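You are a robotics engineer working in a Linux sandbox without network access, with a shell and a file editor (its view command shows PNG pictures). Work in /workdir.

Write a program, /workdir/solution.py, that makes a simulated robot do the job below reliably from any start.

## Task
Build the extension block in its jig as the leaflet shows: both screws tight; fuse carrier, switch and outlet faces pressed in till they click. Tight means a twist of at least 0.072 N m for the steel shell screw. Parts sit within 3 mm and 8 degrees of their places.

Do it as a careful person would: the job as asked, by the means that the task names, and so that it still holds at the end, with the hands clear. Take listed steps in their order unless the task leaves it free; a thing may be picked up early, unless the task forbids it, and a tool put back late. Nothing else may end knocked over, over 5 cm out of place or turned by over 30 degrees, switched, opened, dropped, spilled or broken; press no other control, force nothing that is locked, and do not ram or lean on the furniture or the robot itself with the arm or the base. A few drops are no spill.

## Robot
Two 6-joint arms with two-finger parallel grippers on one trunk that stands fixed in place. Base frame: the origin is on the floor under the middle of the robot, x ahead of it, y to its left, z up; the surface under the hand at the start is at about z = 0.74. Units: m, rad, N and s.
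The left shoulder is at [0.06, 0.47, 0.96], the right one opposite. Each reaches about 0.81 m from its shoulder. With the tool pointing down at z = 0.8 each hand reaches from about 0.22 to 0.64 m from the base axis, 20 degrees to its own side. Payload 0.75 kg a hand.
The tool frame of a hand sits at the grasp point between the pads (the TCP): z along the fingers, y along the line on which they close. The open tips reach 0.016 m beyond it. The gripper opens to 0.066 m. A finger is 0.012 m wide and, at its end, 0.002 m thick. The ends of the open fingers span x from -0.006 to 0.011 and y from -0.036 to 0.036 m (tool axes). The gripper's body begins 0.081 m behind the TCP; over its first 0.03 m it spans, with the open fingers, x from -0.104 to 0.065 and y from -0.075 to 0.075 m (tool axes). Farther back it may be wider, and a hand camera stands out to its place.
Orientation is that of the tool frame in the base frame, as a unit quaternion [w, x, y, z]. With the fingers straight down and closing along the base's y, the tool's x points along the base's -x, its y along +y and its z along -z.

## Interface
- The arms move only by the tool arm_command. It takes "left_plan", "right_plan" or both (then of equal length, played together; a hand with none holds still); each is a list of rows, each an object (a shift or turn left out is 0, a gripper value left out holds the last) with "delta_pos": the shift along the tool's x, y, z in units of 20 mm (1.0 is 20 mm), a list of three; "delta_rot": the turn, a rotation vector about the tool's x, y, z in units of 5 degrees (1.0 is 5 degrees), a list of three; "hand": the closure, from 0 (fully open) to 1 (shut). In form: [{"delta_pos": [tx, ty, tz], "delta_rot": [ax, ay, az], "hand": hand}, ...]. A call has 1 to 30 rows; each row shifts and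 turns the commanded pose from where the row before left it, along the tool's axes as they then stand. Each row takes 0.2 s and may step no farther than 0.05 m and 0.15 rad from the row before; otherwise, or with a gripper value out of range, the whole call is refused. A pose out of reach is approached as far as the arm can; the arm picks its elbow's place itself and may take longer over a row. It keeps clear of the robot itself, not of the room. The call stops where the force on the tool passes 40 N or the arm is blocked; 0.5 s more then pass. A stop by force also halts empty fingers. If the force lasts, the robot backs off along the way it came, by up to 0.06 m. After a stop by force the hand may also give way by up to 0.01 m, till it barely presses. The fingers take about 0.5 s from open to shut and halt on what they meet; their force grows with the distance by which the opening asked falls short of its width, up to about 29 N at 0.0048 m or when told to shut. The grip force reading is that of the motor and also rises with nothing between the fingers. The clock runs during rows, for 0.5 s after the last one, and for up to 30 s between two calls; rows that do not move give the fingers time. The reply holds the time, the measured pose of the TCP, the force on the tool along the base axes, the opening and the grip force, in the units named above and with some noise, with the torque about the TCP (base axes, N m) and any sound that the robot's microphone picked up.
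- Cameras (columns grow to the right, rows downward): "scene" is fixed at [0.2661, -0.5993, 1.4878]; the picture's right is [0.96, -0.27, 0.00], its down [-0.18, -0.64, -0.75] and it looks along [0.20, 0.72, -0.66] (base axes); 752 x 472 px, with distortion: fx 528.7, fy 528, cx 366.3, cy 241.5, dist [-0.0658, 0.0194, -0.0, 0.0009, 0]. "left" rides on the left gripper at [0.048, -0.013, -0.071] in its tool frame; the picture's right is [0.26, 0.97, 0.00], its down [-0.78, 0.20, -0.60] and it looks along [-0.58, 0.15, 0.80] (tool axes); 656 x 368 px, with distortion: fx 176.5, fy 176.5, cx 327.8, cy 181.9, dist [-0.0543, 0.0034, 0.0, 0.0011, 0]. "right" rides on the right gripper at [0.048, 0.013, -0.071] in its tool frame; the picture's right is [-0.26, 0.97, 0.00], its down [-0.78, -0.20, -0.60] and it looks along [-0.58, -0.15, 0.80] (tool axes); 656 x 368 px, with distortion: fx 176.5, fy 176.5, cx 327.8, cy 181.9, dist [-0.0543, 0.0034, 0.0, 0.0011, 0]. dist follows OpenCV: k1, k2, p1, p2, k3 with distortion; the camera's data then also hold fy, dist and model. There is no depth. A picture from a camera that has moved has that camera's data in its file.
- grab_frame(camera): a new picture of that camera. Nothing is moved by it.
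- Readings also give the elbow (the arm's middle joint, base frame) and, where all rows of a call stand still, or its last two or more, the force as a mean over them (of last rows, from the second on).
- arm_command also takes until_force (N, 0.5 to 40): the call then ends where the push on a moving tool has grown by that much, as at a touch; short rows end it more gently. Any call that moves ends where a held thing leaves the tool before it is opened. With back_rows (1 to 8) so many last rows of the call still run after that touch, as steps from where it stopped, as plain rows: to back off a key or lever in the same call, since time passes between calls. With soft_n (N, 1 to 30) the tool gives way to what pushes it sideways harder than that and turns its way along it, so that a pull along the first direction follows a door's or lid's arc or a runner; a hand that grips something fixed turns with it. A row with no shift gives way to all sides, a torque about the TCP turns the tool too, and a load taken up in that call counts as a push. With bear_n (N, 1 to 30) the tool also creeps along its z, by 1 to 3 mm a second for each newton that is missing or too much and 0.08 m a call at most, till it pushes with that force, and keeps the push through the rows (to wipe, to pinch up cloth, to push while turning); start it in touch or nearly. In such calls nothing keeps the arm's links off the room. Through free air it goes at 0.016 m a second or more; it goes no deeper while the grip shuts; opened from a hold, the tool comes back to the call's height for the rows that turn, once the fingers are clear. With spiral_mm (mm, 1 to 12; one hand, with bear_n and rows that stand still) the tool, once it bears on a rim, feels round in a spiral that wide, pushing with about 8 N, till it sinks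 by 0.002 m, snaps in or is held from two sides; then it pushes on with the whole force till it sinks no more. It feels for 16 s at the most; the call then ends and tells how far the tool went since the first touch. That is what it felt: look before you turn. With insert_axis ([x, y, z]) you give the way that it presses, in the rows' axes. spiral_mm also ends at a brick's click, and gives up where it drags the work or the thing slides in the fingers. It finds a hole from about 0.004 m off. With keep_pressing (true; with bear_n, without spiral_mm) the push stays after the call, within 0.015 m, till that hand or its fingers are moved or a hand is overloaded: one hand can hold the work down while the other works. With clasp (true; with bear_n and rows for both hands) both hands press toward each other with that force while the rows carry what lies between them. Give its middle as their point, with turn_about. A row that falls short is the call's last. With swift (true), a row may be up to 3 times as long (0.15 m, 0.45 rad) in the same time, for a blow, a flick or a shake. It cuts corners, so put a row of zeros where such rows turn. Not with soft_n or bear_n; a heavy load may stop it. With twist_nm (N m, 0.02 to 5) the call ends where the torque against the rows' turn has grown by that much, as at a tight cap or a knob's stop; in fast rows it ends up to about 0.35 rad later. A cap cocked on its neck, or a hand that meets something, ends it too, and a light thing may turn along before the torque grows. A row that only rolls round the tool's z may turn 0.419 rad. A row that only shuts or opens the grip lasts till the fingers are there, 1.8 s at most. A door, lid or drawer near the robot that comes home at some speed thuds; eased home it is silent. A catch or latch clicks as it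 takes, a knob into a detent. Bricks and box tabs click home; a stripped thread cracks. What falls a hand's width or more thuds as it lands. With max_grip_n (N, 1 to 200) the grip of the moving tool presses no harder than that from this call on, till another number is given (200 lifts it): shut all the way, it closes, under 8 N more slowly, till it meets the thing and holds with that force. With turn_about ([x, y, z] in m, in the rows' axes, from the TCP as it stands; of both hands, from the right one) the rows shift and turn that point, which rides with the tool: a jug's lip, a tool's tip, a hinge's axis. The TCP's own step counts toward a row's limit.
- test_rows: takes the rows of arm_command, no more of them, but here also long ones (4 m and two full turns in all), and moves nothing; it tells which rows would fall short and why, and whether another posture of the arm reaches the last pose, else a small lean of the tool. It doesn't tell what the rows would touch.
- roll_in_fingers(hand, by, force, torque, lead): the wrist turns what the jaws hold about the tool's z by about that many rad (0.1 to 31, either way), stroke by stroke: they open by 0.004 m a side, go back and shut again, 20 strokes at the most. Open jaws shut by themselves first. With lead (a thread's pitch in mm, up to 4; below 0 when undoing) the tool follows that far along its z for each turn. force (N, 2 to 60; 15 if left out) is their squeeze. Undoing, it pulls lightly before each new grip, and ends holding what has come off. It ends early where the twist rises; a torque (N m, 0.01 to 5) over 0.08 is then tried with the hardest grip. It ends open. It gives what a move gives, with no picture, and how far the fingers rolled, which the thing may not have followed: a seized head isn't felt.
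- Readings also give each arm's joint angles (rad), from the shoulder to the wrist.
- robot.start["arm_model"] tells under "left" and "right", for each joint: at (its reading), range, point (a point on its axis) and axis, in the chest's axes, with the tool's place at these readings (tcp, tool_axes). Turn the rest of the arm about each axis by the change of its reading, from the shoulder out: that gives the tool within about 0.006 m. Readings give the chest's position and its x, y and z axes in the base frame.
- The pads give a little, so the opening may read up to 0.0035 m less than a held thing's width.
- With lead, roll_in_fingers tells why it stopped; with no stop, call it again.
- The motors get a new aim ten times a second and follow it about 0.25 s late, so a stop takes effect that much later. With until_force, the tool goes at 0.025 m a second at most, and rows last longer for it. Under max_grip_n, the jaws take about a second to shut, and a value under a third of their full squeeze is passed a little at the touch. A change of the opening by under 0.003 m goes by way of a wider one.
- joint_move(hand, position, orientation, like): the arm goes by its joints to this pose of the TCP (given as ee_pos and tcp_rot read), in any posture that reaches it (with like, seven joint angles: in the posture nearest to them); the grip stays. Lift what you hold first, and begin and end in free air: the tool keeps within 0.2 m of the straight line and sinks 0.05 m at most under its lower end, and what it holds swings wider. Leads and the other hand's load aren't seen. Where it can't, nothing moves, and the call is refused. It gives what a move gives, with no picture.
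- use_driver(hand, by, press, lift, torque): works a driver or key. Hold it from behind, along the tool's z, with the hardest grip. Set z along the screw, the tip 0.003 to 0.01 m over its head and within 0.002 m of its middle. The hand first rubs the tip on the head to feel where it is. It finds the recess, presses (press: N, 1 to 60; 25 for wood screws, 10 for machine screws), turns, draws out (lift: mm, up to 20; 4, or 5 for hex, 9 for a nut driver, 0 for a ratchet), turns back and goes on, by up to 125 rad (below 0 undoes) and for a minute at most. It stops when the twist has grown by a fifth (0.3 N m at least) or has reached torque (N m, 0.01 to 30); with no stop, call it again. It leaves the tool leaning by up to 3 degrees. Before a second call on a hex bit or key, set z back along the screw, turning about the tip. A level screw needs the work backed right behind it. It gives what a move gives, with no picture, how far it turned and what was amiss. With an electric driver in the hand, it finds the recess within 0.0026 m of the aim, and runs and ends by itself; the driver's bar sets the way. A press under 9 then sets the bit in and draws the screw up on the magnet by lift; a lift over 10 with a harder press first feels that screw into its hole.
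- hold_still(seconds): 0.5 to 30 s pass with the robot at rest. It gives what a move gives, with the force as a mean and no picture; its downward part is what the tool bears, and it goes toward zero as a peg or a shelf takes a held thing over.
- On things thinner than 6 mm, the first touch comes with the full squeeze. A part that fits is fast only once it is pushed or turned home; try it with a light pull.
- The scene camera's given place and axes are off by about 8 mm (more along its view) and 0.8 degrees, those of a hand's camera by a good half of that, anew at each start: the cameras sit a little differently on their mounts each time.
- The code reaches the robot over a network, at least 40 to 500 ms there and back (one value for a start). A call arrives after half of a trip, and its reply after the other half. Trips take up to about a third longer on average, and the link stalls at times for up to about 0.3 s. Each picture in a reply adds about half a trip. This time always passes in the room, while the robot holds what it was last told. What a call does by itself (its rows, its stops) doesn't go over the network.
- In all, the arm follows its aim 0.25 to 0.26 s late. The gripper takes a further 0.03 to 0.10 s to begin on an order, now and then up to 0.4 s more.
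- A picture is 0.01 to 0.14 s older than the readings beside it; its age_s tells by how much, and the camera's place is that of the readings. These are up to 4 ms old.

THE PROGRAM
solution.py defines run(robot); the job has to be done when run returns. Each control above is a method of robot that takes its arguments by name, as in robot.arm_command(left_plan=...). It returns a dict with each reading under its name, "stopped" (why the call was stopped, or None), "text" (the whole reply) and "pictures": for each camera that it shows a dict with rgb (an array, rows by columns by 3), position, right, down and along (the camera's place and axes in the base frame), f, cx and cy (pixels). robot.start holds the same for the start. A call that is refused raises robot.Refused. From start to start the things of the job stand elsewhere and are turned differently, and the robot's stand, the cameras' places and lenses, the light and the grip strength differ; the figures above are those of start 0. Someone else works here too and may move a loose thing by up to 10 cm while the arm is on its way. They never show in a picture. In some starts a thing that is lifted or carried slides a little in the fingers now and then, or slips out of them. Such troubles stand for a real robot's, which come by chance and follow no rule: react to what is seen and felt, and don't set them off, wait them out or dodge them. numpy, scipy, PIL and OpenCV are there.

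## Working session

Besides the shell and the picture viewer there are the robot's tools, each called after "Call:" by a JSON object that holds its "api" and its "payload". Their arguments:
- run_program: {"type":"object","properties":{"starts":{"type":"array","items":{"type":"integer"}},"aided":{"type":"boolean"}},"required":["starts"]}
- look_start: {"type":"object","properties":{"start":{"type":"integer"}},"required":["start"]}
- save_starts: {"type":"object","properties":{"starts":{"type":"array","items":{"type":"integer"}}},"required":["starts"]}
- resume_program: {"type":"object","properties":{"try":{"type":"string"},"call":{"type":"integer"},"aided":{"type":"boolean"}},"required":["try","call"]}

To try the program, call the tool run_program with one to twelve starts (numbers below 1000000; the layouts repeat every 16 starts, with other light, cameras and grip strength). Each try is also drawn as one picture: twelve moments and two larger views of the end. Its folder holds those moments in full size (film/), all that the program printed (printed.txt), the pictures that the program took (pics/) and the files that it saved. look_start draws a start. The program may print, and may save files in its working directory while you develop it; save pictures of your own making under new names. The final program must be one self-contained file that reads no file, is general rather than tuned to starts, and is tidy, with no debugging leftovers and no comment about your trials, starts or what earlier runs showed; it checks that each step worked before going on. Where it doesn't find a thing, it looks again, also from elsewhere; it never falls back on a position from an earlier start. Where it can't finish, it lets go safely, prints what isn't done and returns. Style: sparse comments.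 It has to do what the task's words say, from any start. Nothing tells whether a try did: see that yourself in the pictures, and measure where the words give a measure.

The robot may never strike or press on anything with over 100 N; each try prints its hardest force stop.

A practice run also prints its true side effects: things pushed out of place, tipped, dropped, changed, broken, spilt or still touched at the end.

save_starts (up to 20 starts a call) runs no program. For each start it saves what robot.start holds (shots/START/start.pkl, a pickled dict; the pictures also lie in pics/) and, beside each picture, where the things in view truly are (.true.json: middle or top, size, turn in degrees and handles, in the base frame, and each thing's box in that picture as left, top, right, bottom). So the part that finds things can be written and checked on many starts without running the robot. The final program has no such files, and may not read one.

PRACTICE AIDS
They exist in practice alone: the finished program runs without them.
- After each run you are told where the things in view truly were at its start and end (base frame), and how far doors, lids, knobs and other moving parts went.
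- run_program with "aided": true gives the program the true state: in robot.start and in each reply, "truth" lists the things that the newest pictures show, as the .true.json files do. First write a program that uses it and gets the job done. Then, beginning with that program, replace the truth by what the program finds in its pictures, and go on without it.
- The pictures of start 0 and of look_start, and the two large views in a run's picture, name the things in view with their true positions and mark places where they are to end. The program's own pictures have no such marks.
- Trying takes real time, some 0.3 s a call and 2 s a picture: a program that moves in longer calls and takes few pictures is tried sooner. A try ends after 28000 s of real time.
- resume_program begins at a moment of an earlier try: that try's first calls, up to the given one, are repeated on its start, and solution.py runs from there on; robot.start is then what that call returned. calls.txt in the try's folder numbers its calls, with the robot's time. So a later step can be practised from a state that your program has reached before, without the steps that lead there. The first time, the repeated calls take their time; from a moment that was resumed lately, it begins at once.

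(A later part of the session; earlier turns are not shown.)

```bash
cd /workdir; cat src/70_board.py src/80_assembly.py
```

```text
# ---------------------------------------------------------------- sliding the board

class Board(Handling):
    def in_the_way(self, points, goal):
        return any(inside_board(apply(inv(T), points)).max() > -.008 for T in [self.jig] + between(self.jig, goal, .02))

    def plan_handle(self, arm, goal):
        obstacles = Obstacles([b for b in self.obstacles(sunk=3).blocks if b.name != 'fixture'])
        options = [Record(cost=np.inf)]
        for (point, width), yaw, pitch in itertools.product(HANDLES[arm.side], (0, np.pi), np.arange(-40, 41, 5) * DEG):
            R = downward(yaw, pitch)
            G = pose(R, (np.r_[point, 1 + 4.6 * abs(np.sin(pitch))] - R @ [PAD_X, 0, 16]) * MM)
            cost = awkwardness(arm.side, np.array([self.jig, goal]) @ G).sum()
            if cost < np.inf:
                crowded, opening = self.crowding(arm, self.jig @ G, width * MM, obstacles)
                cost += crowded + self.crowding(arm, goal @ G, width * MM, Obstacles(driver(self.home, 334, 24)))[0]
                options.append(Record(cost=cost, opening=opening, width=width * MM, G=G))
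        return min(options, key=lambda option: option.cost)

    def take_handle(self, arm, goal):
        plan = self.plan_handle(arm, goal)
        for _ in range(3 * (plan.cost < np.inf)):
            T = self.jig @ plan.G
            self.travel(arm, arm.raised(inverse(arm.side, T), T[2, 3] + .04), plan.opening, .015)
            self.look(arm)
            self.lower(arm, T)
            arm.stay(5, opening=0)
            arm.opening = plan.width
            note('handle', arm.side, plan.cost, plan.G[:3, 3] * 1e3, arm.width * 1e3, (gap(T, arm.T) * 1e3).round(1))  #D
            if arm.holds(plan.width, .005):
                return
            self.release_handle(arm)
        raise Trouble('the board could not be taken hold of')

    def release_handle(self, arm):
        arm.stay(3, opening=arm.opening + .01)
        self.rise(arm, .04)

    def slide(self, goal):
        """Both hands take the board by its fixtures and slide it."""
        arms, start = list(self.arms.values()), self.jig
        riders = [part for part in self.parts if self.rides(part)]
        self.park()
        self.take_handle(arms[0], goal)
        try:
            self.take_handle(arms[1], goal)
        except Trouble:
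            self.release_handle(arms[0])
            raise
        holds = [inv(start) @ arm.T for arm in arms]
        forces = np.tile(unit(gap(start, goal)[:3]) * 4, (2, 1))
        for k, jig in enumerate(between(start, goal, .008) + [goal] * 6):
            misses = [gap(arm.T, jig @ hold)[:3] * [1, 1, 0] for arm, hold in zip(arms, holds)]
            if jig is goal and norm(misses).max() < .002:
                break
            for arm, hold, force in zip(arms, holds, forces):
                arm.move(jig @ hold, step=.003, force=force - 1.5 * Z)
            for arm, hold, force in zip(arms, holds, forces):
                force += gap(arm.T, jig @ hold)[:3] * [150, 150, 0]
                force *= min(1, 14 / norm(force))
            note(' slide', *[(gap(arm.T, jig @ hold)[:3] * 1e3).round(1) for arm, hold in zip(arms, holds)], forces.round(1).tolist(), [a.reply[a.side + '_ft_force'] for a in arms], [a.reply['stopped'] for a in arms])  #D
        ends = [arm.T for arm in arms]
        for arm in arms:
            arm.goal = arm.q
            arm.stay(2)
        for arm in arms:
            self.release_handle(arm)
        self.jig = shifted(goal, np.mean([gap(goal @ hold, end)[:3] for hold, end in zip(holds, ends)], 0) * [1, 1, 0])
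        for part in riders:
            part.T = self.jig @ inv(start) @ part.T
        start = self.jig
        self.find_jig()
        for part in riders:
            part.T = self.jig @ inv(start) @ part.T

    def find_jig(self):
        views = []
        for arm in self.arms.values():
            sign = np.sign(SHOULDER[arm.side][1])
            T = self.jig @ pose(downward(np.pi / 2), np.array([-sign * 100, -70, 150]) * MM)
            self.go(arm, arm.raised(inverse(arm.side, T), 0), OPEN)
            views.append(arm.look())
        T = fit([MAT_SHAPE], self.jig, views, (10, 10, .3, .1, .1, 3), (16, 10, 6, 3)).T
        starts = [T] + [nudged(self.jig, gap(self.jig, find_mat(view).T) * [1, 1, 0, 0, 0, 1]) for view in views]
        found = max((fit([MAT_SHAPE, self.shell()], T, views, (2, 2, .3, .05, .05, 1), (4, 3, 2, 1.5)) for T in starts),
                    key=lambda found: found.score)
        note('jig', found.score, (gap(self.jig, found.T) * 1e3).round(1))  #D
        self.jig = nudged(self.jig, gap(self.jig, found.T) * [1, 1, 0, 0, 0, 1])

    def within(self, zone):
        return [part for part in self.parts if part.kind not in (STRIP, UPPER) and part.seat is None
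                and Obstacles([zone]).distances(apply(part.T, part.kind.skin)).min() < .012]

    def touched(self, goal):
        return [part for part in self.parts if not self.rides(part) and self.in_the_way(apply(part.T, part.kind.skin), goal)]

    def hindrances(self, goal):
        """The parts to be moved first: those ahead of the board, on the upper shell's resting place or at the handles.

        A part that the board would only brush is moved where that is easy.
        """
        way = np.sign((inv(self.jig) @ goal)[1, 3])
        parts = [part for part in self.touched(goal)
                 if (apply(inv(self.jig), part.centre)[1] / MM - BOARD[1]) * way > BOARD[3] / 2 - 26
                 or self.plan_rest(part, part.kind.seats).cost < 4]
        for part in parts:
            if part.kind is UPPER and self.plan_rest(part, UPPER.seats).cost > 5:
                return self.within(self.lid_zone()) or parts
        for arm in self.arms.values():
            if not parts and self.plan_handle(arm, goal).cost > 6:
                parts = self.within(self.handle_zone(arm.side))
        return parts

    def move_board(self, goal):
        failed, reviewed = [], False
        while norm(gap(self.jig, goal)[:3]) > .015:
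            part = max(self.hindrances(goal), key=lambda part: part.kind.size - failed.count(part), default=None)
            if failed.count(part) > 5:
                raise Trouble(f'the {part.kind.name} could not be cleared away' if part else 'the board does not slide')
            failed.append(part)
            try:
                if part:
                    self.shift(part, part.kind.seats)
                elif reviewed:
                    brushed = self.touched(goal)
                    self.slide(goal)
                    self.review(brushed)
                else:
                    reviewed = True
                    self.review(self.parts)
            except Trouble as trouble:
                self.recover(part, trouble)
# ---------------------------------------------------------------- putting the parts in

UP = np.array([0, 0, 1, 0])
RUN_UP = np.array([0, 0, .005, .008, 0, .015])
TOUCH = .004
TIPS = np.array([.0028, 0, .016])
PRESSES = {SWITCH: (4, 6, 8, 11, 14, 18), FUSE: (4, 6, 8, 11, 14, 18), FACE: (3, 6, 9)}


class Fitting:
    """A held part at its seat. A place is x, y, z and yaw of its foot, from the middle of the seat's rim."""

    def __init__(self, arm, home):
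        self.arm, self.part, self.kind = arm, arm.part, arm.part.kind
        self.rim = shifted(home, Z * self.kind.depth)
        self.miss, self.tried = np.zeros(4), []
        above = self.rim @ at(z=12) @ self.part.grip
        for _ in range(3):
            if abs(inverse(arm.side, above)[0] - arm.q[0]) > .0025:
                arm.settle()
                arm.move(above, step=.002)
        arm.settle()
        self.sides = np.sign(self.joints(-UP * TOUCH) - self.joints(UP * .005))

    def place(self, read=None):
        T = forward(self.arm.side, inverse(self.arm.side, self.arm.read_pose if read is None else read) + self.arm.offset)
        return gap(np.eye(4), inv(self.rim) @ T @ inv(self.part.grip))[[0, 1, 2, 5]]

    def tool(self, place):
        place = place - self.miss
        return self.rim @ pose(rot(Z * place[3]), place[:3]) @ self.part.grip

    def joints(self, place):
        return inverse(self.arm.side, self.arm.without_waist(self.tool(place)))

    def peck(self, place, learn=(.7, .7, 0, .7)):
        """Lifts the part and lets it down again, each joint coming from the same side, so that the miss repeats."""
        arm = self.arm
        top = shifted(forward(arm.side, arm.goal), Z * (.005 + max(-self.place()[2], 0)))
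        down = [self.joints(place + UP * height) for height in np.linspace(.009, 0, 5)]
        if arm.play(arm.line(top, step=.0051, fine=True) + [down[0] - self.sides * RUN_UP] * 2 + down):
            raise Trouble(f'the {self.kind.name} ran into something')
        landed = self.place()
        self.miss += np.clip(landed - place, [-.004] * 3 + [-.03], [.004] * 3 + [.03]) * learn
        note('   peck', f4(place), '->', f4(landed), 'miss', f4(self.miss), self.arm.q[0] * 1e3, tz(self))  #D
        return landed

    def land(self):
        """Finds the rim by touch."""
        self.peck(self.kind.aside + UP * .007)
        if not self.arm.feel_down(.011 + self.kind.depth):
            raise Trouble(f'the {self.kind.name} found no rim')
        note('   landed', f4(self.place()), tz(self))  #D

    def seek(self, pecks, doubt):
        """Pecks wherever the seat is likeliest, given the misses so far; a peck slides a little outward on the rim."""
        out = (level(self.arm.q[0]) @ self.rim[:3, :3])[:2]
        reach = np.array([out / .55, out[::-1] * [-1, 1] / .32]).T / MM
        seats = (RANDOM.standard_t(5, (700, 2)) * doubt @ (inv(self.rim) @ self.arm.T)[:2, :2].T)
        cover = lambda spots: np.exp(-.5 * norm((seats - spots[..., None, :]) @ reach) ** 2)
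        covers, odds = cover(seats), np.ones(len(seats))
        for read in self.tried:
            odds *= 1 - .5 * cover(self.place(read)[:2] - out * .0005)
        for k in range(pecks):
            spot = seats[np.argmax(covers @ odds)] + out * .0005
            landed = self.peck(np.r_[spot, -TOUCH, RANDOM.normal() * .002 * (k > 1)])
            if landed[2] > .0015:
                break
            if landed[2] < -.0012 and self.sink():
                return True
            odds *= 1 - .85 * cover(landed[:2] - out * .0005)
            self.tried.append(self.arm.read_pose)

    def sink(self):
        """Lets a part that has found its seat slide down; where it hangs, it is eased up and tried a little aside."""
        arm, way = self.arm, self.kind.depth - self.kind.catch
        entry, last, hangs = self.place(), 0, 0
        while True:
            here = self.place()
            if norm((here - entry)[:2]) > .004 or hangs > 9:
                return False
            if here[2] < -max(.75 * way, way - .0012):
                return True
            if here[2] < last - .001:
                arm.move(self.tool(here - UP * TOUCH), step=.002, fine=True)
            else:
                hangs += 1
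                aside = np.r_[level(2.4 * hangs)[:2] * .0012, 0, RANDOM.normal() * .012 * (self.kind.size > .09)]
                spot = entry + aside + UP * (here[2] - entry[2])
                arm.move(self.tool(spot + UP * .0015), self.tool(spot - UP * .003), step=.0015, fine=True)
            last = min(here[2], last)
            note('   sink', hangs, f4(self.place()), tz(self))  #D

    def press(self):
        """Pushes harder and harder, until it clicks."""
        arm, start = self.arm, self.arm.T
        for force in PRESSES.get(self.kind, (1, 3)):
            if not arm.clicked:
                arm.relax()
                arm.move(shifted(start, Z * (arm.T[2, 3] - start[2, 3] - .002)), step=.001, force=-Z * force, fine=True)
                note('   press', force, f4(self.place()), tz(self), arm.clicked)  #D


class Assembly(Board):
    def fetch(self, part, seat):
        """Picks the part up for its seat; one that lies badly for that is first set down handier."""
        plan = self.plan_seating(part, seat)
        for _ in range(3):
            note('plan', part.kind.name, plan.cost)  #D
            if plan.cost < (5 if part.kind is SCREW else 2.5):
                break
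            rest = self.plan_rest(part, [seat])
            if rest.cost == np.inf:
                break
            now, part.T = part.T, self.jig @ rest.goal
            after, part.T = self.plan_seating(part, seat), now
            note('  rest', rest.cost, after.cost)  #D
            if plan.cost < after.cost + 1.5 + .3 * rest.cost + 2 * (part.kind is SCREW) and plan.cost < np.inf:
                break
            self.pick(rest)
            self.set_down(rest)
            plan = self.plan_seating(part, seat)
        self.pick(plan)
        return plan

    def put_in(self, part, seat):
        """Takes a part to its seat and lets it slide in, down to the floor or the catch."""
        plan = self.fetch(part, seat)
        arm = plan.arm
        self.carry(arm, plan.goal, part.kind.depth + .014)
        checkpoint(self, 'carried')  #D
        fitting, arm.clicked = Fitting(arm, self.jig @ plan.goal), False
        fitting.peck(part.kind.aside + UP * .011, learn=(.8, .8, 0, .8))
        fitting.peck(part.kind.aside + UP * .009, learn=.8)
        for pecks, doubt in (9, 1), (12, 1.4), (14, 1.8):
            fitting.land()
            self.check_hold(arm)
            if not part.kind.aside.any() and fitting.place()[2] < -.0015 and fitting.sink():
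                return fitting
            self.see_held(arm, self.look(arm, True, True), fitting.rim[2, 3])
            note('  on rim', f4(fitting.place()), tz(fitting))  #D
            if part.T[2, 2] < np.cos(9 * DEG):
                break
            if fitting.seek(pecks, doubt * np.array([.0007, .0004])):
                return fitting
        raise Trouble(f'the {part.kind.name} does not go in')

    def press_face(self, arm, face):
        """Presses on a face with the shut fingertips."""
        R = arm.T[:3, :3]
        T = pose(R, apply(face.T, FACE.high * Z) - R @ TIPS)
        self.lower(arm, shifted(T, .005 * Z), opening=0)
        for force in 4, 7, 10, 14, 18:
            if not arm.clicked:
                arm.move(T, step=.001, force=-Z * force, fine=True)
                note('  top', force, (gap(T, arm.T)[:3] * 1e3).round(1), DEV.robot.rel(face), arm.clicked)  #D
        self.rise(arm, .03)

    def seat_pose(self, kind, seat):
        return self.jig @ shifted(seat, Z * kind.catch * (kind is SCREW))

    def looks_seated(self, part, view):
        """Whether the picture, or failing that a closer search, shows the part in its seat."""
        kind, T = part.kind, part.T
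        found = self.weigh(kind, T, True, [view], (1, 1, 1, .5, .5, 1))
        note('DONE', kind.name, DEV.robot.rel(part), found.worth, found.score, found.colour, (gap(T, found.T) * 1e3).round(1))  #D
        picture(view, [(kind.shape, found.T)], 'done')  #D
        if found.worth > kind.sure - .2:
            return True
        found = self.examine(part, part.centre, True)[0]
        return bool(found) and any(norm(step[:3]) < .003 and norm(step[3:]) < 16 * DEG
                                   for twin in kind.twins for step in [gap(T @ twin, found.T)])

    def fit_part(self, part, seat):
        fitting = self.put_in(part, seat)
        arm, kind = fitting.arm, part.kind
        note('IN', kind.name, f4(fitting.place()), tz(fitting))  #D
        fitting.press()
        if kind in (SWITCH, FUSE) and not arm.clicked:
            raise Trouble(f'the {kind.name} does not click')
        self.let_go(arm)
        self.rise(arm, .03)
        part.T, part.seat = self.seat_pose(kind, seat), seat
        if kind is FACE and not arm.clicked:
            self.look(arm, True)
            self.press_face(arm, part)
        note('SEATED', kind.name, DEV.robot.rel(part), arm.clicked)  #D
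        if not (arm.clicked if kind in PRESSES else self.looks_seated(part, self.look(arm, True))):
            raise Lost(f'the {kind.name} is not in its seat')

    def install(self, kind, seat):
        tried = []
        for attempt in range(8):
            part = min((part for part in self.parts if part.kind is kind and part.seat is None),
                       key=lambda part: min(self.plan_seating(part, seat).cost, 6) + 3 * tried.count(part)
                       + norm(part.centre - (self.jig @ seat)[:3, 3]))
            tried.append(part)
            try:
                self.fit_part(part, seat)
                checkpoint(self, kind.name)  #D
                return part
            except Trouble as trouble:
                part.seat = None
                self.recover(part, trouble)
                if attempt in (2, 5):
                    self.review(self.parts)
        raise Trouble(f'the {kind.name} could not be put in')
```

```bash
cd /workdir; cat src/85_screws.py src/90_job.py; cat dev/aid.py dev/g4.py dev/dryall.sh
```

```text
# ---------------------------------------------------------------- tightening the screws

HEAD_WIDTH, HEAD_HEIGHT = .009, .0032
STRADDLE, HOVER, STROKE = .016, .0013, 1.8
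TIGHT = .08


class Turning:
    """Fingers on either side of a screw's head; angles count from the middle of the wrist's range."""

    def __init__(self, arm, centre):
        self.arm, self.centre, self.miss = arm, centre, np.zeros(3)
        self.axes = min((downward(yaw) for yaw in np.arange(0, 360, 5) * DEG),
                        key=lambda R: abs(inverse(arm.side, pose(R, centre + .016 * Z))[5]))

    def tool(self, angle, height):
        R = self.axes @ rot(Z * angle)
        return pose(R, self.centre + Z * height - self.miss - R @ TIPS)

    def angle(self):
        return yaw_of(self.axes.T @ forward(self.arm.side, self.arm.goal)[:3, :3])

    def tips(self):
        return apply(self.arm.T, TIPS) - self.centre

    def path(self, angle, *heights, step=.13):
        """Rolls to the angle at the first height, then goes on to the others."""
        angles = np.linspace(self.angle(), angle, 2 + int(abs(angle - self.angle()) / step))
        poses = [self.tool(a, heights[0]) for a in angles] + [self.tool(angle, h) for h in heights[1:]]
        return [inverse(self.arm.side, self.arm.without_waist(T)) for T in poses]

    def grip(self, angle, tolerance):
        """Rolls the open fingers back and shuts them; tells whether they hold the head."""
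        for _ in range(5):
            self.arm.play(self.path(angle, .005, .004, .003, .002, HOVER))
            off = self.tips() - HOVER * Z
            self.miss += np.clip(off, -.003, .003) * .7
            note('   regrip', (off * 1e3).round(1))  #D
            if -.0009 < off[2] < tolerance and norm(off) < .003:
                break
        self.arm.stay(4, opening=0)
        return self.arm.holds(HEAD_WIDTH, .002)

    def turn(self, angle, step=.13, twist=TIGHT):
        """Tells whether the twist stopped the roll."""
        arm = self.arm
        stopped = arm.play(self.path(angle, HOVER, step=step), force=-1.5 * Z, twist_nm=twist)
        note('  turn', twist, self.angle(), 'w', arm.width * 1e3, 'tq', arm.reply[arm.side + '_torque'][2], arm.reply[arm.side + '_grip_force'], (self.tips() * 1e3).round(1), DEV.robot.rel(self.part))  #D
        return bool(stopped and 'twist' in stopped)

    def release(self):
        self.arm.stay(3, opening=STRADDLE, force=-2 * Z)

    def head_is_down(self):
        """Feels the head's height with the shut fingertips."""
        arm = self.arm
        arm.play(self.path(0, .003, .007, .012))
        arm.stay(3, opening=0)
        arm.trim()
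        arm.move(self.tool(0, .008), step=.002, fine=True)
        down = arm.feel_down(.008) and self.tips()[2] < HEAD_HEIGHT + .0018
        note('  head', self.tips()[2] * 1e3, down)  #D
        arm.move(self.tool(0, .012), step=.003, fine=True)
        arm.stay(3, opening=STRADDLE)
        return down


class Screwing(Assembly):
    def straddle(self, screw):
        """Brings the open fingers down around the head, until they touch the upper shell."""
        centre = apply(self.jig @ screw.seat, .016 * Z)
        turning = Turning(self.nearest_arm(centre), centre)
        turning.part = screw  #D
        arm = turning.arm
        self.go(arm, inverse(arm.side, turning.tool(0, .028)), STRADDLE, .012)
        arm.reset()
        arm.stay(1)
        self.look(arm, True)
        self.lower(arm, turning.tool(0, .004))
        if not arm.feel_down(.008) or abs(turning.tips()[2]) > .0028:
            raise Trouble('the fingers did not get around the screw')
        note('straddle', (turning.tips() * 1e3).round(1))  #D
        turning.centre = centre + Z * turning.tips()[2]
        return turning

    def tighten(self, screw):
        """Rolls the screw in with the hardest grip until the twist stops two strokes in a row."""
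        turning, stops, misses = self.straddle(screw), 0, 0
        for stroke in range(22):
            held = turning.grip(-STROKE, .0018 if stroke < 7 and not stops else .0007)
            misses = 0 if held else misses + 1
            if held:
                if stroke == 2:  #D
                    for k, twist in enumerate((.06, .04, .03, .02)): turning.turn(-STROKE + .7 * (k + 1), twist=twist)  #D
                stops = (stops + 1) * (turning.turn(.5 - STROKE, .04) if stops else turning.turn(STROKE))
            turning.release()
            if misses > 2:
                raise Lost('the fingers do not find the screw')
            if stops > 1 or stroke == 16:  #D
                for twist in (.04, .06, .07, .08, .09, .1, .11):  #D
                    if turning.grip(-.3, .0007): turning.turn(.3, .04, twist)  #D
                    turning.release()  #D
                break  #D
            if stops > 1:
                break
        down = turning.head_is_down()
        self.rise(turning.arm, .03)
        note('TIGHT', stops, DEV.robot.rel(screw))  #D
        stops = 2  #D
        if not down or stops < 2:
            raise Trouble('the screw is not tight')
        screw.T = self.jig @ screw.seat

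    def fasten(self, screw):
        for _ in range(4):
            try:
                return self.tighten(screw)
            except Trouble as trouble:
                note('TROUBLE', trouble)  #D
                self.free_hands()
                if not self.looks_seated(screw, self.look(self.nearest_arm(screw.centre), True)):
                    seat, screw.seat = screw.seat, None
                    self.find(screw)
                    self.install(SCREW, seat)
        raise Trouble('a screw could not be tightened')


# ---------------------------------------------------------------- the job

class Job(Screwing):
    def build(self, steps):
        """Works through the steps, striking each one off when it is done."""
        self.scan()
        self.take_stock()
        checkpoint(self, 'stock')  #D
        self.move_board(self.working_pose())
        checkpoint(self, 'near')  #D
        self.work(steps)

    def work(self, steps):
        while steps:
            action, kind, seat = steps[0]
            if action == 'fit':
                self.install(kind, seat)
            else:
                self.fasten(next(part for part in self.parts if part.seat is seat))
                checkpoint(self, 'tight')  #D
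            del steps[0]

    def leave(self):
        self.free_hands()
        try:
            self.move_board(self.home)
        finally:
            self.park()


def leaflet_steps():
    return [(action, kind, seat) for kind in KINDS for action in ('fit', 'tighten')[:1 + (kind is SCREW)]
            for seat in kind.seats]


def run(robot):
    robot = Truth(Rec(robot))  #D
    job, steps = Job(robot), leaflet_steps()
    DEV.S = job  #D
    try:
        job.build(steps)
    except (Trouble, robot.Refused) as trouble:
        note(traceback.format_exc())  #D
        print(f'Stopped: {trouble}. Not done:', ', '.join(f'{action} {kind.name}' for action, kind, _ in steps))
    try:
        job.leave()
    except (Trouble, robot.Refused) as trouble:
        note(traceback.format_exc())  #D
        print(f'The board may not be back in its place: {trouble}.')
    note('END', len(steps), (gap(job.home, job.jig) * 1e3).round(1))  #D
import sys,time,pickle,traceback,os; sys.path.insert(0,'/workdir/dev')
from rec import Rec
np.set_printoptions(precision=3,suppress=True,linewidth=250)
NAMES={'grey cord sleeve':SLEEVE,'upper block shell':UPPER,'brass contact strip':STRIP,'blue fuse carrier':FUSE,'black mains switch':SWITCH,'steel shell screw':SCREW,'pink outlet face':FACE}
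DEV=Record(f=None,robot=None,n=0,S=None)
def short(x):
    if isinstance(x,(float,np.floating)): return round(float(x),2)
    if isinstance(x,(tuple,list)): return type(x)(short(y) for y in x)
    return x
def note(*a):
    if DEV.f is None: DEV.f=open('log.txt','w')
    print(f'[{getattr(DEV.robot,"n",0)} {getattr(DEV.robot,"now",0):.0f}s c{time.process_time():.0f}]',*[short(x) for x in a],file=DEV.f,flush=True)
def picture(v,items,tag):
    os.makedirs('dbg',exist_ok=True); w=copy.copy(v); w.cache={}; w.arm=None; w.rgb=None; w.range=None; w.mask=cv2.imencode('.png',(v.range==0).astype(np.uint8))[1]; w.side=v.arm.side; w.call=v.call=getattr(v,'call',DEV.robot.last)
    w.jig=DEV.S.jig; w.held=v.arm.part and (v.arm.part.kind.name,v.arm.part.grip); w.parts=[(p.kind.name,p.T,p.seat is not None) for p in DEV.S.parts]
    names={id(k.shape):n for n,k in NAMES.items()}; names.update({id(LOWER):'lower',id(CLOSED):'closed',id(MAT_SHAPE):'mat'})
    pickle.dump((vars(w),[(names.get(id(s)),T) for s,T in items]),open(f'dbg/{w.call:04d}_{tag}.pkl','wb'))
def start_id(robot):
    return min(range(16),key=lambda s:norm(np.array(pickle.load(open(f'/workdir/shots/{s}/start.pkl','rb'))['left_ee_pos'])-robot.start['left_ee_pos']))
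NOBODY=dict(centre=[0,0,0],tilt=-1,yaw=0,foot_top_z=[0,0],name='')
class Truth:
    def __init__(s,robot): s.r=robot; s.start=robot.start; s.Refused=robot.Refused; s.things=[]; s.n=0; s.now=0; s.last=0; s.add(robot.start); DEV.robot=s
    def __reduce__(s): return (str,('robot',))
    def add(s,r):
        new=r.get('truth') or []; s.now=r.get('time',s.now); s.new=new
        s.things=[t for t in s.things if not any(n['name']==t['name'] and (norm(np.subtract(n['centre'],t['centre']))<.02 or not any(w in t['name'] for w in('face','screw','strip','eye'))) for n in new)]+list(new)
    def __getattr__(s,name):
        if name.startswith('__'): raise AttributeError(name)
        def call(**kw):
            r=getattr(s.r,name)(**kw); s.n+=1; s.add(r)
            if name=='grab_frame': s.last=s.n
            tail=r['text'].split('chest axes')[-1].split('\n')[1:] if name!='grab_frame' else []
            if r.get('stopped') or tail: note('   >>',name,r.get('stopped') or '',' '.join(tail)[:400])
            return r
        return call
    def get(s,name): return [t for t in s.things if name in t['name']]
    def jig(s):
        t=s.get('lower block shell')
        return at(t[0]['centre'][0]*1e3,t[0]['centre'][1]*1e3,752,t[0]['yaw']*DEG) if t else DEV.S.jig
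    def true(s,kind,T):
        c=apply(s.jig()@inv(DEV.S.jig)@T,kind.middle)
        return min([t for t in s.new if NAMES.get(t['name']) is kind] or [t for t in s.things if NAMES.get(t['name']) is kind] or [NOBODY],key=lambda t:norm(t['centre']-c))
    def err(s,kind,T):
        t=s.true(kind,T); U=s.jig()@inv(DEV.S.jig)@T
        if t is NOBODY: return ''
        return f"err {((apply(U,kind.middle)-t['centre'])*1e3).round(0)} tilt {np.arccos(np.clip(T[2,2],-1,1))/DEG:.0f}/{t['tilt']} yaw {yaw_of(U)/DEG:.0f}/{t['yaw']}"
    def rel(s,part):
        "true place of a part relative to the lower shell"
        t=s.true(part.kind,part.T); J=s.jig()
        return f"true {(apply(inv(J),t['centre'])*1e3).round(0)} yaw {t['yaw']-yaw_of(J)/DEG:.0f} tilt {t['tilt']} z {[round((z-.752)*1e3) for z in t['foot_top_z']]}"
def checkpoint(S,tag):
    os.makedirs('state',exist_ok=True)
    d=dict(jig=S.jig,home=S.home,parts=[(p.kind.name,p.T,p.seat,p.grip) for p in S.parts],
           arms={h:{**{k:v for k,v in vars(a).items() if k not in('robot','reply','masks','part')},'part':a.part and S.parts.index(a.part)} for h,a in S.arms.items()})
    pickle.dump(d,open(f'state/{DEV.robot.n}.pkl','wb')); note('CHECKPOINT',tag)
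def restore(S,path):
    d=pickle.load(open(path,'rb')); S.jig,S.home=d['jig'],d['home']; S.parts=[]
    for n,T,seat,grip in d['parts']:
        k=[k for k in KINDS if k.name==n][0]; p=Part(k,T); p.T=T; p.grip=grip; p.seat=None if seat is None else min(k.seats,key=lambda s:norm((s-seat)[:3,3])); S.parts.append(p)
    for h,v in d['arms'].items():
        a=S.arms[h]; vars(a).update(v); a.part=None if v['part'] is None else S.parts[v['part']]; a.masks={}; a.view()
def resumed(robot,cls,first,state):
    from rec import Rec
    robot=Truth(Rec(robot)); robot.start=pickle.load(open(f'/workdir/shots/{first}/start.pkl','rb')); S=DEV.S=cls(robot); restore(S,state)
    r=robot.hold_still(seconds=.5)
    for a in S.arms.values(): a.read(r)
    return S
def f4(w): return (w*[1e3,1e3,1e3,1/DEG]).round(1).tolist()
def tz(F):
    "true foot height over the rim, centre height error, tilt, true xy from seat"
    k=F.kind; T=F.arm.T@inv(F.part.grip); t=DEV.robot.true(k,T); rim=inv(DEV.S.jig)@F.rim
    c=apply(inv(DEV.robot.jig()@rim),t['centre'])-k.middle
    return f"true z {(t['foot_top_z'][0]-.752-rim[2,3])*1e3:.0f} c {(c*1e3).round(0).astype(int).tolist()} t {t['tilt']}"
from dry import *
import dry,collections
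def setup(n):
    sys.argv[1:]=[str(n)]; f=dry.f=Fake(n); S=Job(f); f.S=S; T=f.start['truth']; t=[t for t in T if t['name']=='extension block work board'][0]
    S.jig=S.home=at(t['centre'][0]*1e3,t['centre'][1]*1e3,752,t['yaw']*DEG)@at(0,45); l=[t for t in T if t['name']=='extension block leaflet'][0]; S.leaflet=inv(S.jig)@at(l['centre'][0]*1e3,l['centre'][1]*1e3,746,l['yaw']*DEG)@at(0,-96.5); S.leaflet_doubt=0; K={k.name:k for k in KINDS}
    S.parts=[Part(K[m],S.jig@T) for m,T in POSES[n]]; return S
def why(S,p):
    ob=S.obstacles(p,3); rows=[]
    for arm in S.arms.values():
        tools=p.T@np.array([g.T for g in p.kind.grips])
        for c,g,T in zip(awkwardness(arm.side,tools),p.kind.grips,tools):
            if c<np.inf:
                P=apply(T,hand_points(min(g.width+.007,OPEN))); d=ob.distances(P); k=np.unravel_index(d.argmin(),d.shape)
                rows.append((round(float(d.min()*1e3),1),arm.side[0],round(float(c),1),round(np.arccos(-T[2,2])/DEG),ob.blocks[k[1]].name,'body' if k[0]>=len(P)-len(HAND_POINTS) else 'fing',round(float(S.crowding(arm,T,g.width,ob)[0]),1)))
    return len(rows),sorted(rows,reverse=True)[:3]
if __name__=='__main__':
    for n in [int(a) for a in sys.argv[1:]]:
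        S=setup(n); W=S.working_pose()
        for p in S.parts:
            c=S.plan_rest(p,p.kind.seats).cost if p.kind is not STRIP and p.kind is not UPPER else 0
            if c>4: print(n,p.kind.name,(apply(inv(S.jig),p.centre)*1e3).round().astype(int).tolist(),round(c,1),'rides' if S.rides(p) else 'blocks' if S.in_the_way(apply(p.T,p.kind.skin),W) else 'stays',*why(S,p),flush=True)
cd /workdir/dev; echo "$@" | tr ' ' '\n' | xargs -P2 -I{} sh -c 'timeout 280 python3 dry.py {} 2>&1 | tail -3 | tr "\n" " "; echo "L{} shifts $(grep -c "set down" /tmp/dry{}/log.txt) $(grep TROUBLE /tmp/dry{}/log.txt | cut -d] -f2 | sort | uniq -c | tr -s " \n" " ") costs $(grep -E "\] pick" /tmp/dry{}/log.txt | sed -E "s/.*pick (.*) (left|right) cost ([0-9.]+).*/\1:\3/" | awk -F: "\$2>3" | tr "\n" " ")"'
```

```bash
cd /workdir; cat src/50_survey.py; sed -n 1,156p src/10_shapes.py
```

```text
# ---------------------------------------------------------------- finding the board, calibrating, looking around

USUAL_JIG = at(550, 20, 752, -90 * DEG)
AREA = ((-320, 320), (-285, 190))
DOUBT = np.r_[np.tile([.025] * 3 + [.06] * 3 + [.0006] * 3 + [.004] * 3, 2), .1, .1, .002, .1]


def find_mat(view):
    """The jig's pose from one picture, without more than a rough idea of where it stands."""
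    cell = 8
    xs, ys = np.arange(-520, 521, cell), np.arange(-380, 301, cell)
    ground = np.stack([*np.meshgrid(xs, ys), np.zeros((len(ys), len(xs)))], -1) * MM
    fits = []
    for yaw in np.arange(-12, 13, 4) * DEG:
        frame = USUAL_JIG @ at(yaw=yaw)
        points = apply(frame, ground)
        green = np.where(sample(view.channel('green'), view.project(points)) > .06, 1., -1.) * view.sees(points)
        inner, outer = (cv2.boxFilter(green, -1, ((MAT[2] + rim) // cell | 1, (MAT[3] + rim) // cell | 1), normalize=False)
                        for rim in (0, 80))
        score = (3 * inner - 2 * outer) - 1e3 * (norm(ground - [0, MAT[1] * MM, 0]) > .2)
        row, column = np.unravel_index(score.argmax(), score.shape)
        fits.append((score.max(), frame @ at(xs[column], ys[row] - MAT[1])))
    results = []
    for _, T in sorted(fits, key=lambda f: -f[0])[:3]:
        results.append(fit([MAT_SHAPE], T, [view], (25, 25, 15, 4, 4, 4), (24, 18, 12, 8, 5, 3)))
    return max(results, key=lambda r: r.score)


class Survey:
    """Keeps the arms calibrated against the board and plans where to look from."""

    def __init__(self, robot):
        self.arms = {side: Arm(robot, side) for side in SHOULDER}
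        self.jig = self.home = USUAL_JIG
        self.views, self.solution = [], np.zeros(len(DOUBT))
        self.leaflet, self.leaflet_doubt = at(20, 110, -6), 110

    def furniture(self, sunk=0):
        home, jig, half = self.home, self.jig, 212 + self.leaflet_doubt
        return ([STAND, block(home, (-900, 900), (-300, 500), (-100, -BOARD_THICKNESS - sunk), name='bench'),
                 block(home @ self.leaflet, (-half, half), (0, 195), (-6, 0), name='leaflet'),
                 block(home @ self.leaflet @ pose(LEAN), (-half, half), (0, 30), (0, 300), name='leaflet'),
                 block(home @ pose(LEAN, (0, .105, -.006)), (360, 800), (0, 30), (0, 300), name='leaflet'),
                 block(home @ pose(LEAN, (0, .1, -.006)), (-770, -330), (0, 30), (0, 300), name='leaflet'),
                 block(home, (312, 850), (-170, 80), (-12, 0), name='neighbour'),
                 block(home, (350, 850), (-170, 80), (0, 40), name='neighbour'),
                 block(home, (-770, -330), (-150, 50), (-12, 0), name='neighbour'),
                 block(home, (-770, -348), (-150, 50), (0, 42), name='neighbour'),
                 around(jig, box(*BOARD, -20, -sunk), 'board')]
                + driver(home, 334, 24) + driver(jig, 237, -107)
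                + [around(jig, solid, 'fixture') for solid in STOPS + FIXTURES[:2]])

    def obstacles(self):
        return Obstacles(self.furniture() + [block(self.jig, (-300, 330), (-280, 130), (0, 35))])

    def nearest_arm(self, point):
        return min(self.arms.values(), key=lambda arm: norm(point - SHOULDER[arm.side]))

    def park(self, but=None, margin=.02):
        for arm in self.arms.values():
            if arm is not but and norm(arm.T[:3, 3] - PARKED[arm.side][:3, 3]) > .05:
                self.travel(arm, inverse(arm.side, PARKED[arm.side]), None, margin)

    def go(self, arm, goal, opening=None, margin=.02):
        self.park(arm, margin)
        self.travel(arm, goal, opening, margin)

    def travel(self, arm, goal, opening, margin):
        arm.correct(arm.usual_offset)
        obstacles = self.obstacles()
        way = arm.route(goal, obstacles, margin)
        if way is None:
            raise Trouble('no free way')
        arm.lag = np.zeros(6)
        if arm.play(arm.paced(way, obstacles), opening):
            raise Trouble('the arm was stopped on its way')

    def adopt(self, x):
        """x: joint offsets, camera mounts and the jig's pose, each in units of its doubt."""
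        self.solution, x = x, x * DOUBT
        for arm, own in zip(self.arms.values(), x[:24].reshape(2, 12)):
            arm.usual_offset, arm.mount = own[:6], nudged(arm.seen_mount, own[6:], .016 * Z)
            arm.correct(arm.usual_offset)
        self.jig = self.home = nudged(USUAL_JIG, np.r_[x[24:27], 0, 0, x[27]])
        for view in self.views:
            view.arm.locate(view)

    def slopes(self):
        """How the jig moves, as each view has it, with the calibration's unknowns."""
        x, jig, cameras, columns = self.solution, self.jig, [view.T for view in self.views], []
        for change in np.eye(len(x)) * .01:
            self.adopt(x + change)
            columns.append([gap(jig, T @ inv(view.T) @ self.jig) * 100 for T, view in zip(cameras, self.views)])
        self.adopt(x)
        return np.transpose(columns, (1, 2, 0))

    def calibrate(self, spans):
        """Brings the mat's and the lower shell's edges into place in all views at once."""
        slopes = self.slopes()
        for span in spans:
            terms = []
            for view, slope in zip(self.views, slopes):
                for shape in [MAT_SHAPE] + [LOWER] * (span < 7):
                    edges = shape.edges(self.jig, view)
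                    if len(edges.points) > 5:
                        J, *rest = edge_terms(view, shape, self.jig, edges, span, self.jig[:3, 3])
                        terms.append((J @ slope, *rest))
            self.adopt(self.solution + pull_to_edges(terms, span, np.eye(len(DOUBT)) * 4, self.solution)[0])

    def start_from(self, view, jig):
        """Makes the calibration agree with the jig as the newest view shows it."""
        seen, weight = inv(view.T) @ jig, certainty((1, 1, 1, .5, .5, .5))
        for _ in range(3):
            slopes = self.slopes()
            info = np.eye(len(DOUBT)) + sum(slope.T @ weight @ slope for slope in slopes)
            pull = slopes[-1].T @ weight @ gap(self.jig, view.T @ seen)
            self.adopt(self.solution + np.linalg.solve(info, pull - self.solution))

    def first_look(self, arm):
        sign = np.sign(SHOULDER[arm.side][1])
        for x, y, z, yaw, pitch in ((.44, .13, 1.05, 0, -25), (.4, .05, 1.08, 0, -35), (.36, .15, 1.08, 180, 0),
                                    (.45, .2, 1.08, -40, -30)):
            goal = inverse(arm.side, pose(downward(sign * yaw * DEG, pitch * DEG), [x, sign * y, z]))
            self.go(arm, goal, OPEN)
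            pictures = [arm.picture]
            arm.look()
            arm.find_camera(pictures + [arm.picture])
            view = arm.view()
            found = find_mat(view)
            if found.score > .5:
                self.views.append(view)
                self.start_from(view, found.T)
                return self.calibrate((6, 4, 3))
        raise Trouble('the work board was not found')

    def sight(self, arm, q, points, obstacles):
        """Pixels per millimetre with which the camera would show each point."""
        view = View(arm.picture, forward(arm.side, q) @ arm.mount)
        view.range = arm.masks[min(arm.masks, key=lambda key: abs(key * MM - arm.opening))]
        offset = view.T[:3, 3] - points
        sharp = view.K[0, 0] * MM / norm(offset) * np.sqrt(np.maximum(unit(offset)[:, 2], 0)) * view.sees(points)
        good = sharp > 0
        if good.any():
            sharp[good] *= ~obstacles.hide(view.T[:3, 3], points[good])
        return sharp

    def viewpoints(self, arm, targets, distances, count, margin):
        """Random free arm positions that have one of the targets in view."""
        obstacles, points, found = self.obstacles(), arm.points(), []
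        for _ in range(40 * count):
            R = rot(level(RANDOM.uniform(0, 360) * DEG) * RANDOM.uniform(0, 38) * DEG)
            R = R @ downward(RANDOM.uniform(0, 360) * DEG)
            eye = arm.mount[:3, 3] + unit(Z + X * RANDOM.uniform(-.3, .1)) * RANDOM.uniform(*distances)
            q = inverse(arm.side, pose(R, targets[RANDOM.integers(len(targets))] - R @ eye))
            if allowed(q) and q[2] > .6 and q[4] > .5 and obstacles.arm_clearance(arm.side, q, points) > margin:
                found.append(q)
                if len(found) == count:
                    break
        return found

    def tour(self, arm, points, count, distances, margin):
        """Goes to the places that show the points best, each from more than one side; yields at each."""
        options = self.viewpoints(arm, points, distances, 20 + 18 * count, margin)
        if not options:
            return
        screens = Obstacles([b for b in self.obstacles().blocks if b.name in ('driver', 'shell', 'neighbour')])
        sights = np.minimum([self.sight(arm, q, points, screens) for q in options], .136 / distances[0]) ** 2
        sides = unit(np.array([(forward(arm.side, q) @ arm.mount)[:3, 3] for q in options]) - points.mean(0))
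        best, fresh, chosen = np.zeros((2, len(points))), np.ones(len(options)), []
        for _ in range(min(count, len(options))):
            gain = (np.maximum(sights - best[0], 0) + .6 * (np.clip(sights, best[1], best[0]) - best[1]) + .1 * sights)
            k = np.argmax((gain.sum(1) + 1e-6) * fresh)
            chosen.append(options[k])
            best = np.sort(np.vstack([best, sights[k]]), 0)[:0:-1]
            fresh *= np.minimum(norm(sides - sides[k]) / .6, 1)
        while chosen:
            q = chosen.pop(int(np.argmin([norm((q - arm.goal) * [3, 3, 2, 1, 1, 1]) for q in chosen])))
            try:
                self.go(arm, q, OPEN, .85 * margin)
            except Trouble:
                continue
            yield

    def tour_half(self, arm):
        xs, ys = (np.arange(low + 20, high, 40) for low, high in AREA)
        points = apply(self.home, np.array([[x, y, 0] for x in xs for y in ys]) * MM)
        mine = norm(points - SHOULDER[arm.side]) < norm(points - SHOULDER[arm.side] * [1, -1, 1]) + .05
        return self.tour(arm, points[mine], 7, (.16, .32), .04)

    def find_leaflet(self):
        shifts, fits = lattice((180, 48, 0), 4) @ self.home[:3, :3].T, []
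        for yaw in -4, 0, 4:
            T = self.home @ at(0, 140, -6, yaw * DEG)
            T = shifted(T, shifts[edge_match(LEAFLET, T, self.views, shifts, 2., 60).argmax()])
            fits.append(fit([LEAFLET], T, self.views, (4, 4, 1, .5, .3, 3), (6, 4, 3)))
        found = max(fits, key=lambda found: found.score)
        note('leaflet', found.score, ((inv(self.home) @ found.T)[:3, 3] * 1e3).round())  #D
        if found.score > .4:
            self.leaflet, self.leaflet_doubt = inv(self.home) @ found.T, 0

    def scan(self):
        """Looks at the whole work area from several sides with both hands, calibrating on the way."""
        for arm in self.arms.values():
            self.first_look(arm)
            for done, _ in enumerate(self.tour_half(arm)):
                self.views.append(arm.look())
                self.calibrate((16, 10, 6) if done < 3 else (8, 4))
        self.calibrate((4, 3, 2, 1.5))
        self.find_leaflet()


# ---------------------------------------------------------------- shapes (mm)

def box(x, y, width, depth, bottom, top):
    return np.array(list(itertools.product((x - width / 2, x + width / 2), (y - depth / 2, y + depth / 2),
                                           (bottom, top))), float)


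def slab(width, depth, radius, bottom, top):
    arc = np.linspace(0, np.pi / 2, 4)
    return np.array([[i * (width / 2 - radius + radius * np.cos(a)), j * (depth / 2 - radius + radius * np.sin(a)), z]
                     for i in (-1, 1) for j in (-1, 1) for a in arc for z in (bottom, top)])


def lathe(*profile, x=0, sides=12):
    angles = np.arange(sides) * 2 * np.pi / sides
    return np.array([[x + r * np.cos(a), r * np.sin(a), z] for a in angles for r, z in profile])


def walls(x, width, depth, thick, bottom, top):
    return ([box(x + s * (width + thick) / 2, 0, thick, depth + 2 * thick, bottom, top) for s in (-1, 1)]
            + [box(x, s * (depth + thick) / 2, width, thick, bottom, top) for s in (-1, 1)])


def outline(x, y, width, depth, z):
    corners = box(x, y, width, depth, z, z)[[0, 2, 6, 4]]
    return [(corners[k - 1], corners[k]) for k in range(4)]


def fill(x, y, z, step):
    """Points over the surface of a box given by its three ranges."""
    axes = [np.linspace(a, b, 1 + int(np.ceil((b - a) / step))) for a, b in (x, y, z)]
    points = np.array(list(itertools.product(*axes)))
    return points[((points == points.min(0)) | (points == points.max(0))).any(1)]


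class Shape:
    """The first convex solid less the cuts, plus the other solids; marks are lines drawn on it."""

    def __init__(self, solids, cuts=(), marks=(), step=1.5, channel='colour', polar=False):
        self.solids, self.cuts, self.channel, self.polar = solids, len(cuts), channel, polar
        self.corners = np.vstack(solids) * MM
        planes, self.first, lines = [], [], []
        for k, points in enumerate([solids[0], *cuts, *solids[1:]]):
            hull = ConvexHull(points * MM)
            eq = hull.equations
            self.first.append(len(planes))
            planes += list(eq[np.unique(np.round(eq, 6) + 0., axis=0, return_index=True)[1]])
            for i, neighbours in enumerate(hull.neighbors):
                for corner, j in enumerate(neighbours):
                    if j > i and eq[i, :3] @ eq[j, :3] < .9999:
                        lines.append((*hull.points[np.delete(hull.simplices[i], corner)], k))
        lines += [(a * MM, b * MM, -1) for a, b in marks]
        self.planes = np.array(planes)
        self.owner = np.repeat(np.arange(len(self.first)), np.diff(self.first + [len(planes)]))
        samples = []
        for a, b, k in lines:
            n = int(np.clip(norm(b - a) / (step * MM), 1, 100))
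            samples += [np.r_[a + (b - a) * (i + .5) / n, (b - a) / n, k] for i in range(n)]
        samples = np.array(samples)
        self.points, self.spans, self.is_mark = samples[:, :3], samples[:, 3:6], samples[:, 6] < 0

    def holds(self, points):
        within = np.maximum.reduceat(points @ self.planes[:, :3].T + self.planes[:, 3], self.first, axis=1) < 0
        return within[:, 0] & ~within[:, 1:self.cuts + 1].any(1) | within[:, self.cuts + 1:].any(1)

    def cast(self, origin, rays):
        """Distance (9 where nothing is hit), surface normal and solid along each ray."""
        slope = (rays @ self.planes[:, :3].T).astype(np.float32)
        slope[slope == 0] = 1e-12
        t = -(self.planes[:, :3] @ origin + self.planes[:, 3]).astype(np.float32) / slope
        enter = np.maximum.reduceat(np.where(slope < 0, t, -9), self.first, axis=1)
        leave = np.minimum.reduceat(np.where(slope > 0, t, 9), self.first, axis=1)
        n, row = self.cuts + 1, np.arange(len(rays))
        through = np.zeros(len(rays), int)
        for _ in range(min(self.cuts, 3)):
            exits = np.where((enter[:, 1:n] < enter[:, :1] + 2e-6) & (leave[:, 1:n] > enter[:, :1]), leave[:, 1:n], -9)
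            cut = exits.argmax(1)
            inside = exits[row, cut] > 0
            enter[inside, 0], through[inside] = exits[row, cut][inside], cut[inside] + 1
        enter[(enter > leave - 2e-6) | (enter < 0)] = 9
        enter[:, 1:n] = 9
        solid = enter.argmin(1)
        depth = enter[row, solid]
        solid = np.where(solid == 0, through, solid)
        face = np.where(self.owner == solid[:, None], np.abs(t - depth[:, None]), 99).argmin(1)
        normal = self.planes[face, :3] * np.where((solid > 0) & (solid < n), -1, 1)[:, None]
        return depth, normal, np.where(depth < 9, solid, -1)

    def edges(self, T, view):
        """The edge samples that the view shows; each one's side vector points to the farther surface."""
        i = np.flatnonzero(view.sees(apply(T, self.points)))
        origin = apply(inv(T), view.T[:3, 3])
        distance = norm(self.points[i] - origin)
        ray = unit(self.points[i] - origin)
        side = np.cross(ray, unit(self.spans[i]))
        across, side = norm(side), unit(side)
        a, b = (self.cast(origin, ray + s * side * 4e-5 / distance[:, None]) for s in (1, -1))
        swap = a[0] < b[0]
        jump = np.abs(a[0] - b[0]) > 8e-4
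        keep = ((np.abs(np.minimum(a[0], b[0]) - distance) < 6e-4) & (across > .15)
                & (jump | ((a[1] * b[1]).sum(1) < .8) | self.is_mark[i]))
        outer = np.maximum(a[0], b[0]) > 8
        far_up = (np.where(swap, b[1][:, 2], a[1][:, 2]) > .9) & ~outer
        near_up = np.where(swap, a[1][:, 2], b[1][:, 2]) > .9
        shade = np.where(near_up & (~far_up | jump), -1, np.where(far_up & ~near_up & ~jump, 1, 0))
        return Record(points=self.points[i][keep], spans=self.spans[i][keep], outer=outer[keep], shade=shade[keep],
                      side=(side * np.where(swap, -1, 1)[:, None])[keep], mark=self.is_mark[i][keep])


# The jig's frame: origin under the middle of the lower shell, x toward the cord, y away from the robot.
FLOOR, RIM, LID = 2.6, 16, 30
SCREW_X, FACE_X, FUSE_X, SWITCH_X, SLEEVE_X, STRIP_X, STRIP_Y = (-100, 79), (-71, -37, -3), 28, 56, 97, -37, 9.5
MAT, BOARD = (0, -45, 526, 240), (0, -45, 536, 250)
FREE_MIDDLE = 0, -107
LABEL = box(-205.5, -155, 95, 14, 0, 0)
BOARD_THICKNESS = 12
BENCH_FRONT = -.28
STOPS = [box(s * 115.5, 0, 10, 28, 0, 6) for s in (-1, 1)] + [box(0, s * 33.5, 100, 10, 0, 6) for s in (-1, 1)]
FIXTURES = ([box(187, -33, 30, 26, 0, 6), box(172, -100, 56, 22, 0, 12), box(237, -107, 30, 30, 0, 58)]
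            + [box(-205 + x, y, 10, 16, 0, 6) for x in (-40, 40) for y in (0, 40)])
LOWER_SOLIDS = ([slab(220, 56, 6, 0, RIM)]
                + [wall for x in SCREW_X for wall in walls(x, 4.8, 4.8, 2.6, FLOOR, 26.6)]
                + walls(FUSE_X, 12.5, 28.5, 2.7, FLOOR, 9.7) + walls(SWITCH_X, 20.5, 26.5, 2.7, FLOOR, 9.7)
                + walls(SLEEVE_X, 14.5, 18.6, 2.6, FLOOR, 7.1)
                + [box(STRIP_X + x, a * STRIP_Y + b * 2.5, 4.7, 2.4, FLOOR, 9.2) for x in (-44, -16, 16, 44)
                   for a in (-1, 1) for b in (-1, 1)]
                + [box(STRIP_X + b * 49.7, a * STRIP_Y, 2.4, 6, FLOOR, 9.2) for a in (-1, 1) for b in (-1, 1)]
                + [box(a * 94, b * 23.3, 8, 2.4, FLOOR, 20) for a in (-1, 1) for b in (-1, 1)])
LOWER_CUTS = [slab(214, 50, 3, FLOOR, RIM), box(108.5, 0, 3, 13, 12, RIM)]
UPPER_CUTS = ([slab(214, 50, 3, 0, 11.4), box(FUSE_X, 0, 13.4, 29.4, 11, 14), box(SWITCH_X, 0, 21.4, 27.6, 11, 14)]
              + [box(x, 0, 26, 34, 11, 14) for x in FACE_X] + [lathe((2.5, 11), (2.5, 14), x=x) for x in SCREW_X])
LOWER = Shape(LOWER_SOLIDS, LOWER_CUTS, step=2.5, polar=True)
CLOSED = Shape([slab(220, 56, 6, 0, RIM + 13.8)], [cut + RIM * Z for cut in UPPER_CUTS], step=2)
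LEAN = rot(-X * 30 * DEG)
LEAFLET = Shape([box(0, 1.5, 420, 3, 0, 297) @ LEAN.T], step=8)
MAT_SHAPE = Shape([box(*MAT, -.01, 0)], step=5, channel='green', polar=True)

# A finger in the tool's axes, from its pad's plane outward; the lines are its outline as the hand's camera sees it.
FINGER = [np.array([[-1.3, 0, 16], [8, 0, 16], [8.3, 2.4, 16], [-1.3, 2.4, 16], [-29, 7.7, -60], [24, 7.7, -60],
                    [19, 25, -35], [-19, 25, -35], [24, 26, -60], [-29, 26, -60]]),
          np.array([[x, y, z] for y in (7, 26) for x, z in ((18, -38), (27, -46), (28, -56), (22, -85),
                                                            (-24, -85), (-24, -45))])]
PAD_X = 3.4
FINGER_LINES = [((-3.7, .7, 9.4), (-24, 6.4, -46.7), 14, 1), ((1.5, 0, 16), (5.2, 0, 16), 3, -1),
                ((9.4, 4.9, 10.5), (17, 21.7, -27.7), 12, -1)]


def inside_board(points):
    """How far each point (jig frame) lies within the board's outline."""
    return (np.array(BOARD[2:]) / 2 * MM - np.abs(points[..., :2] - np.array(BOARD[:2]) * MM)).min(-1)


def on_finger(points, sign, width):
    return np.asarray(points, float) * [1, sign, 1] + [0, sign * width / MM / 2, 0]
```

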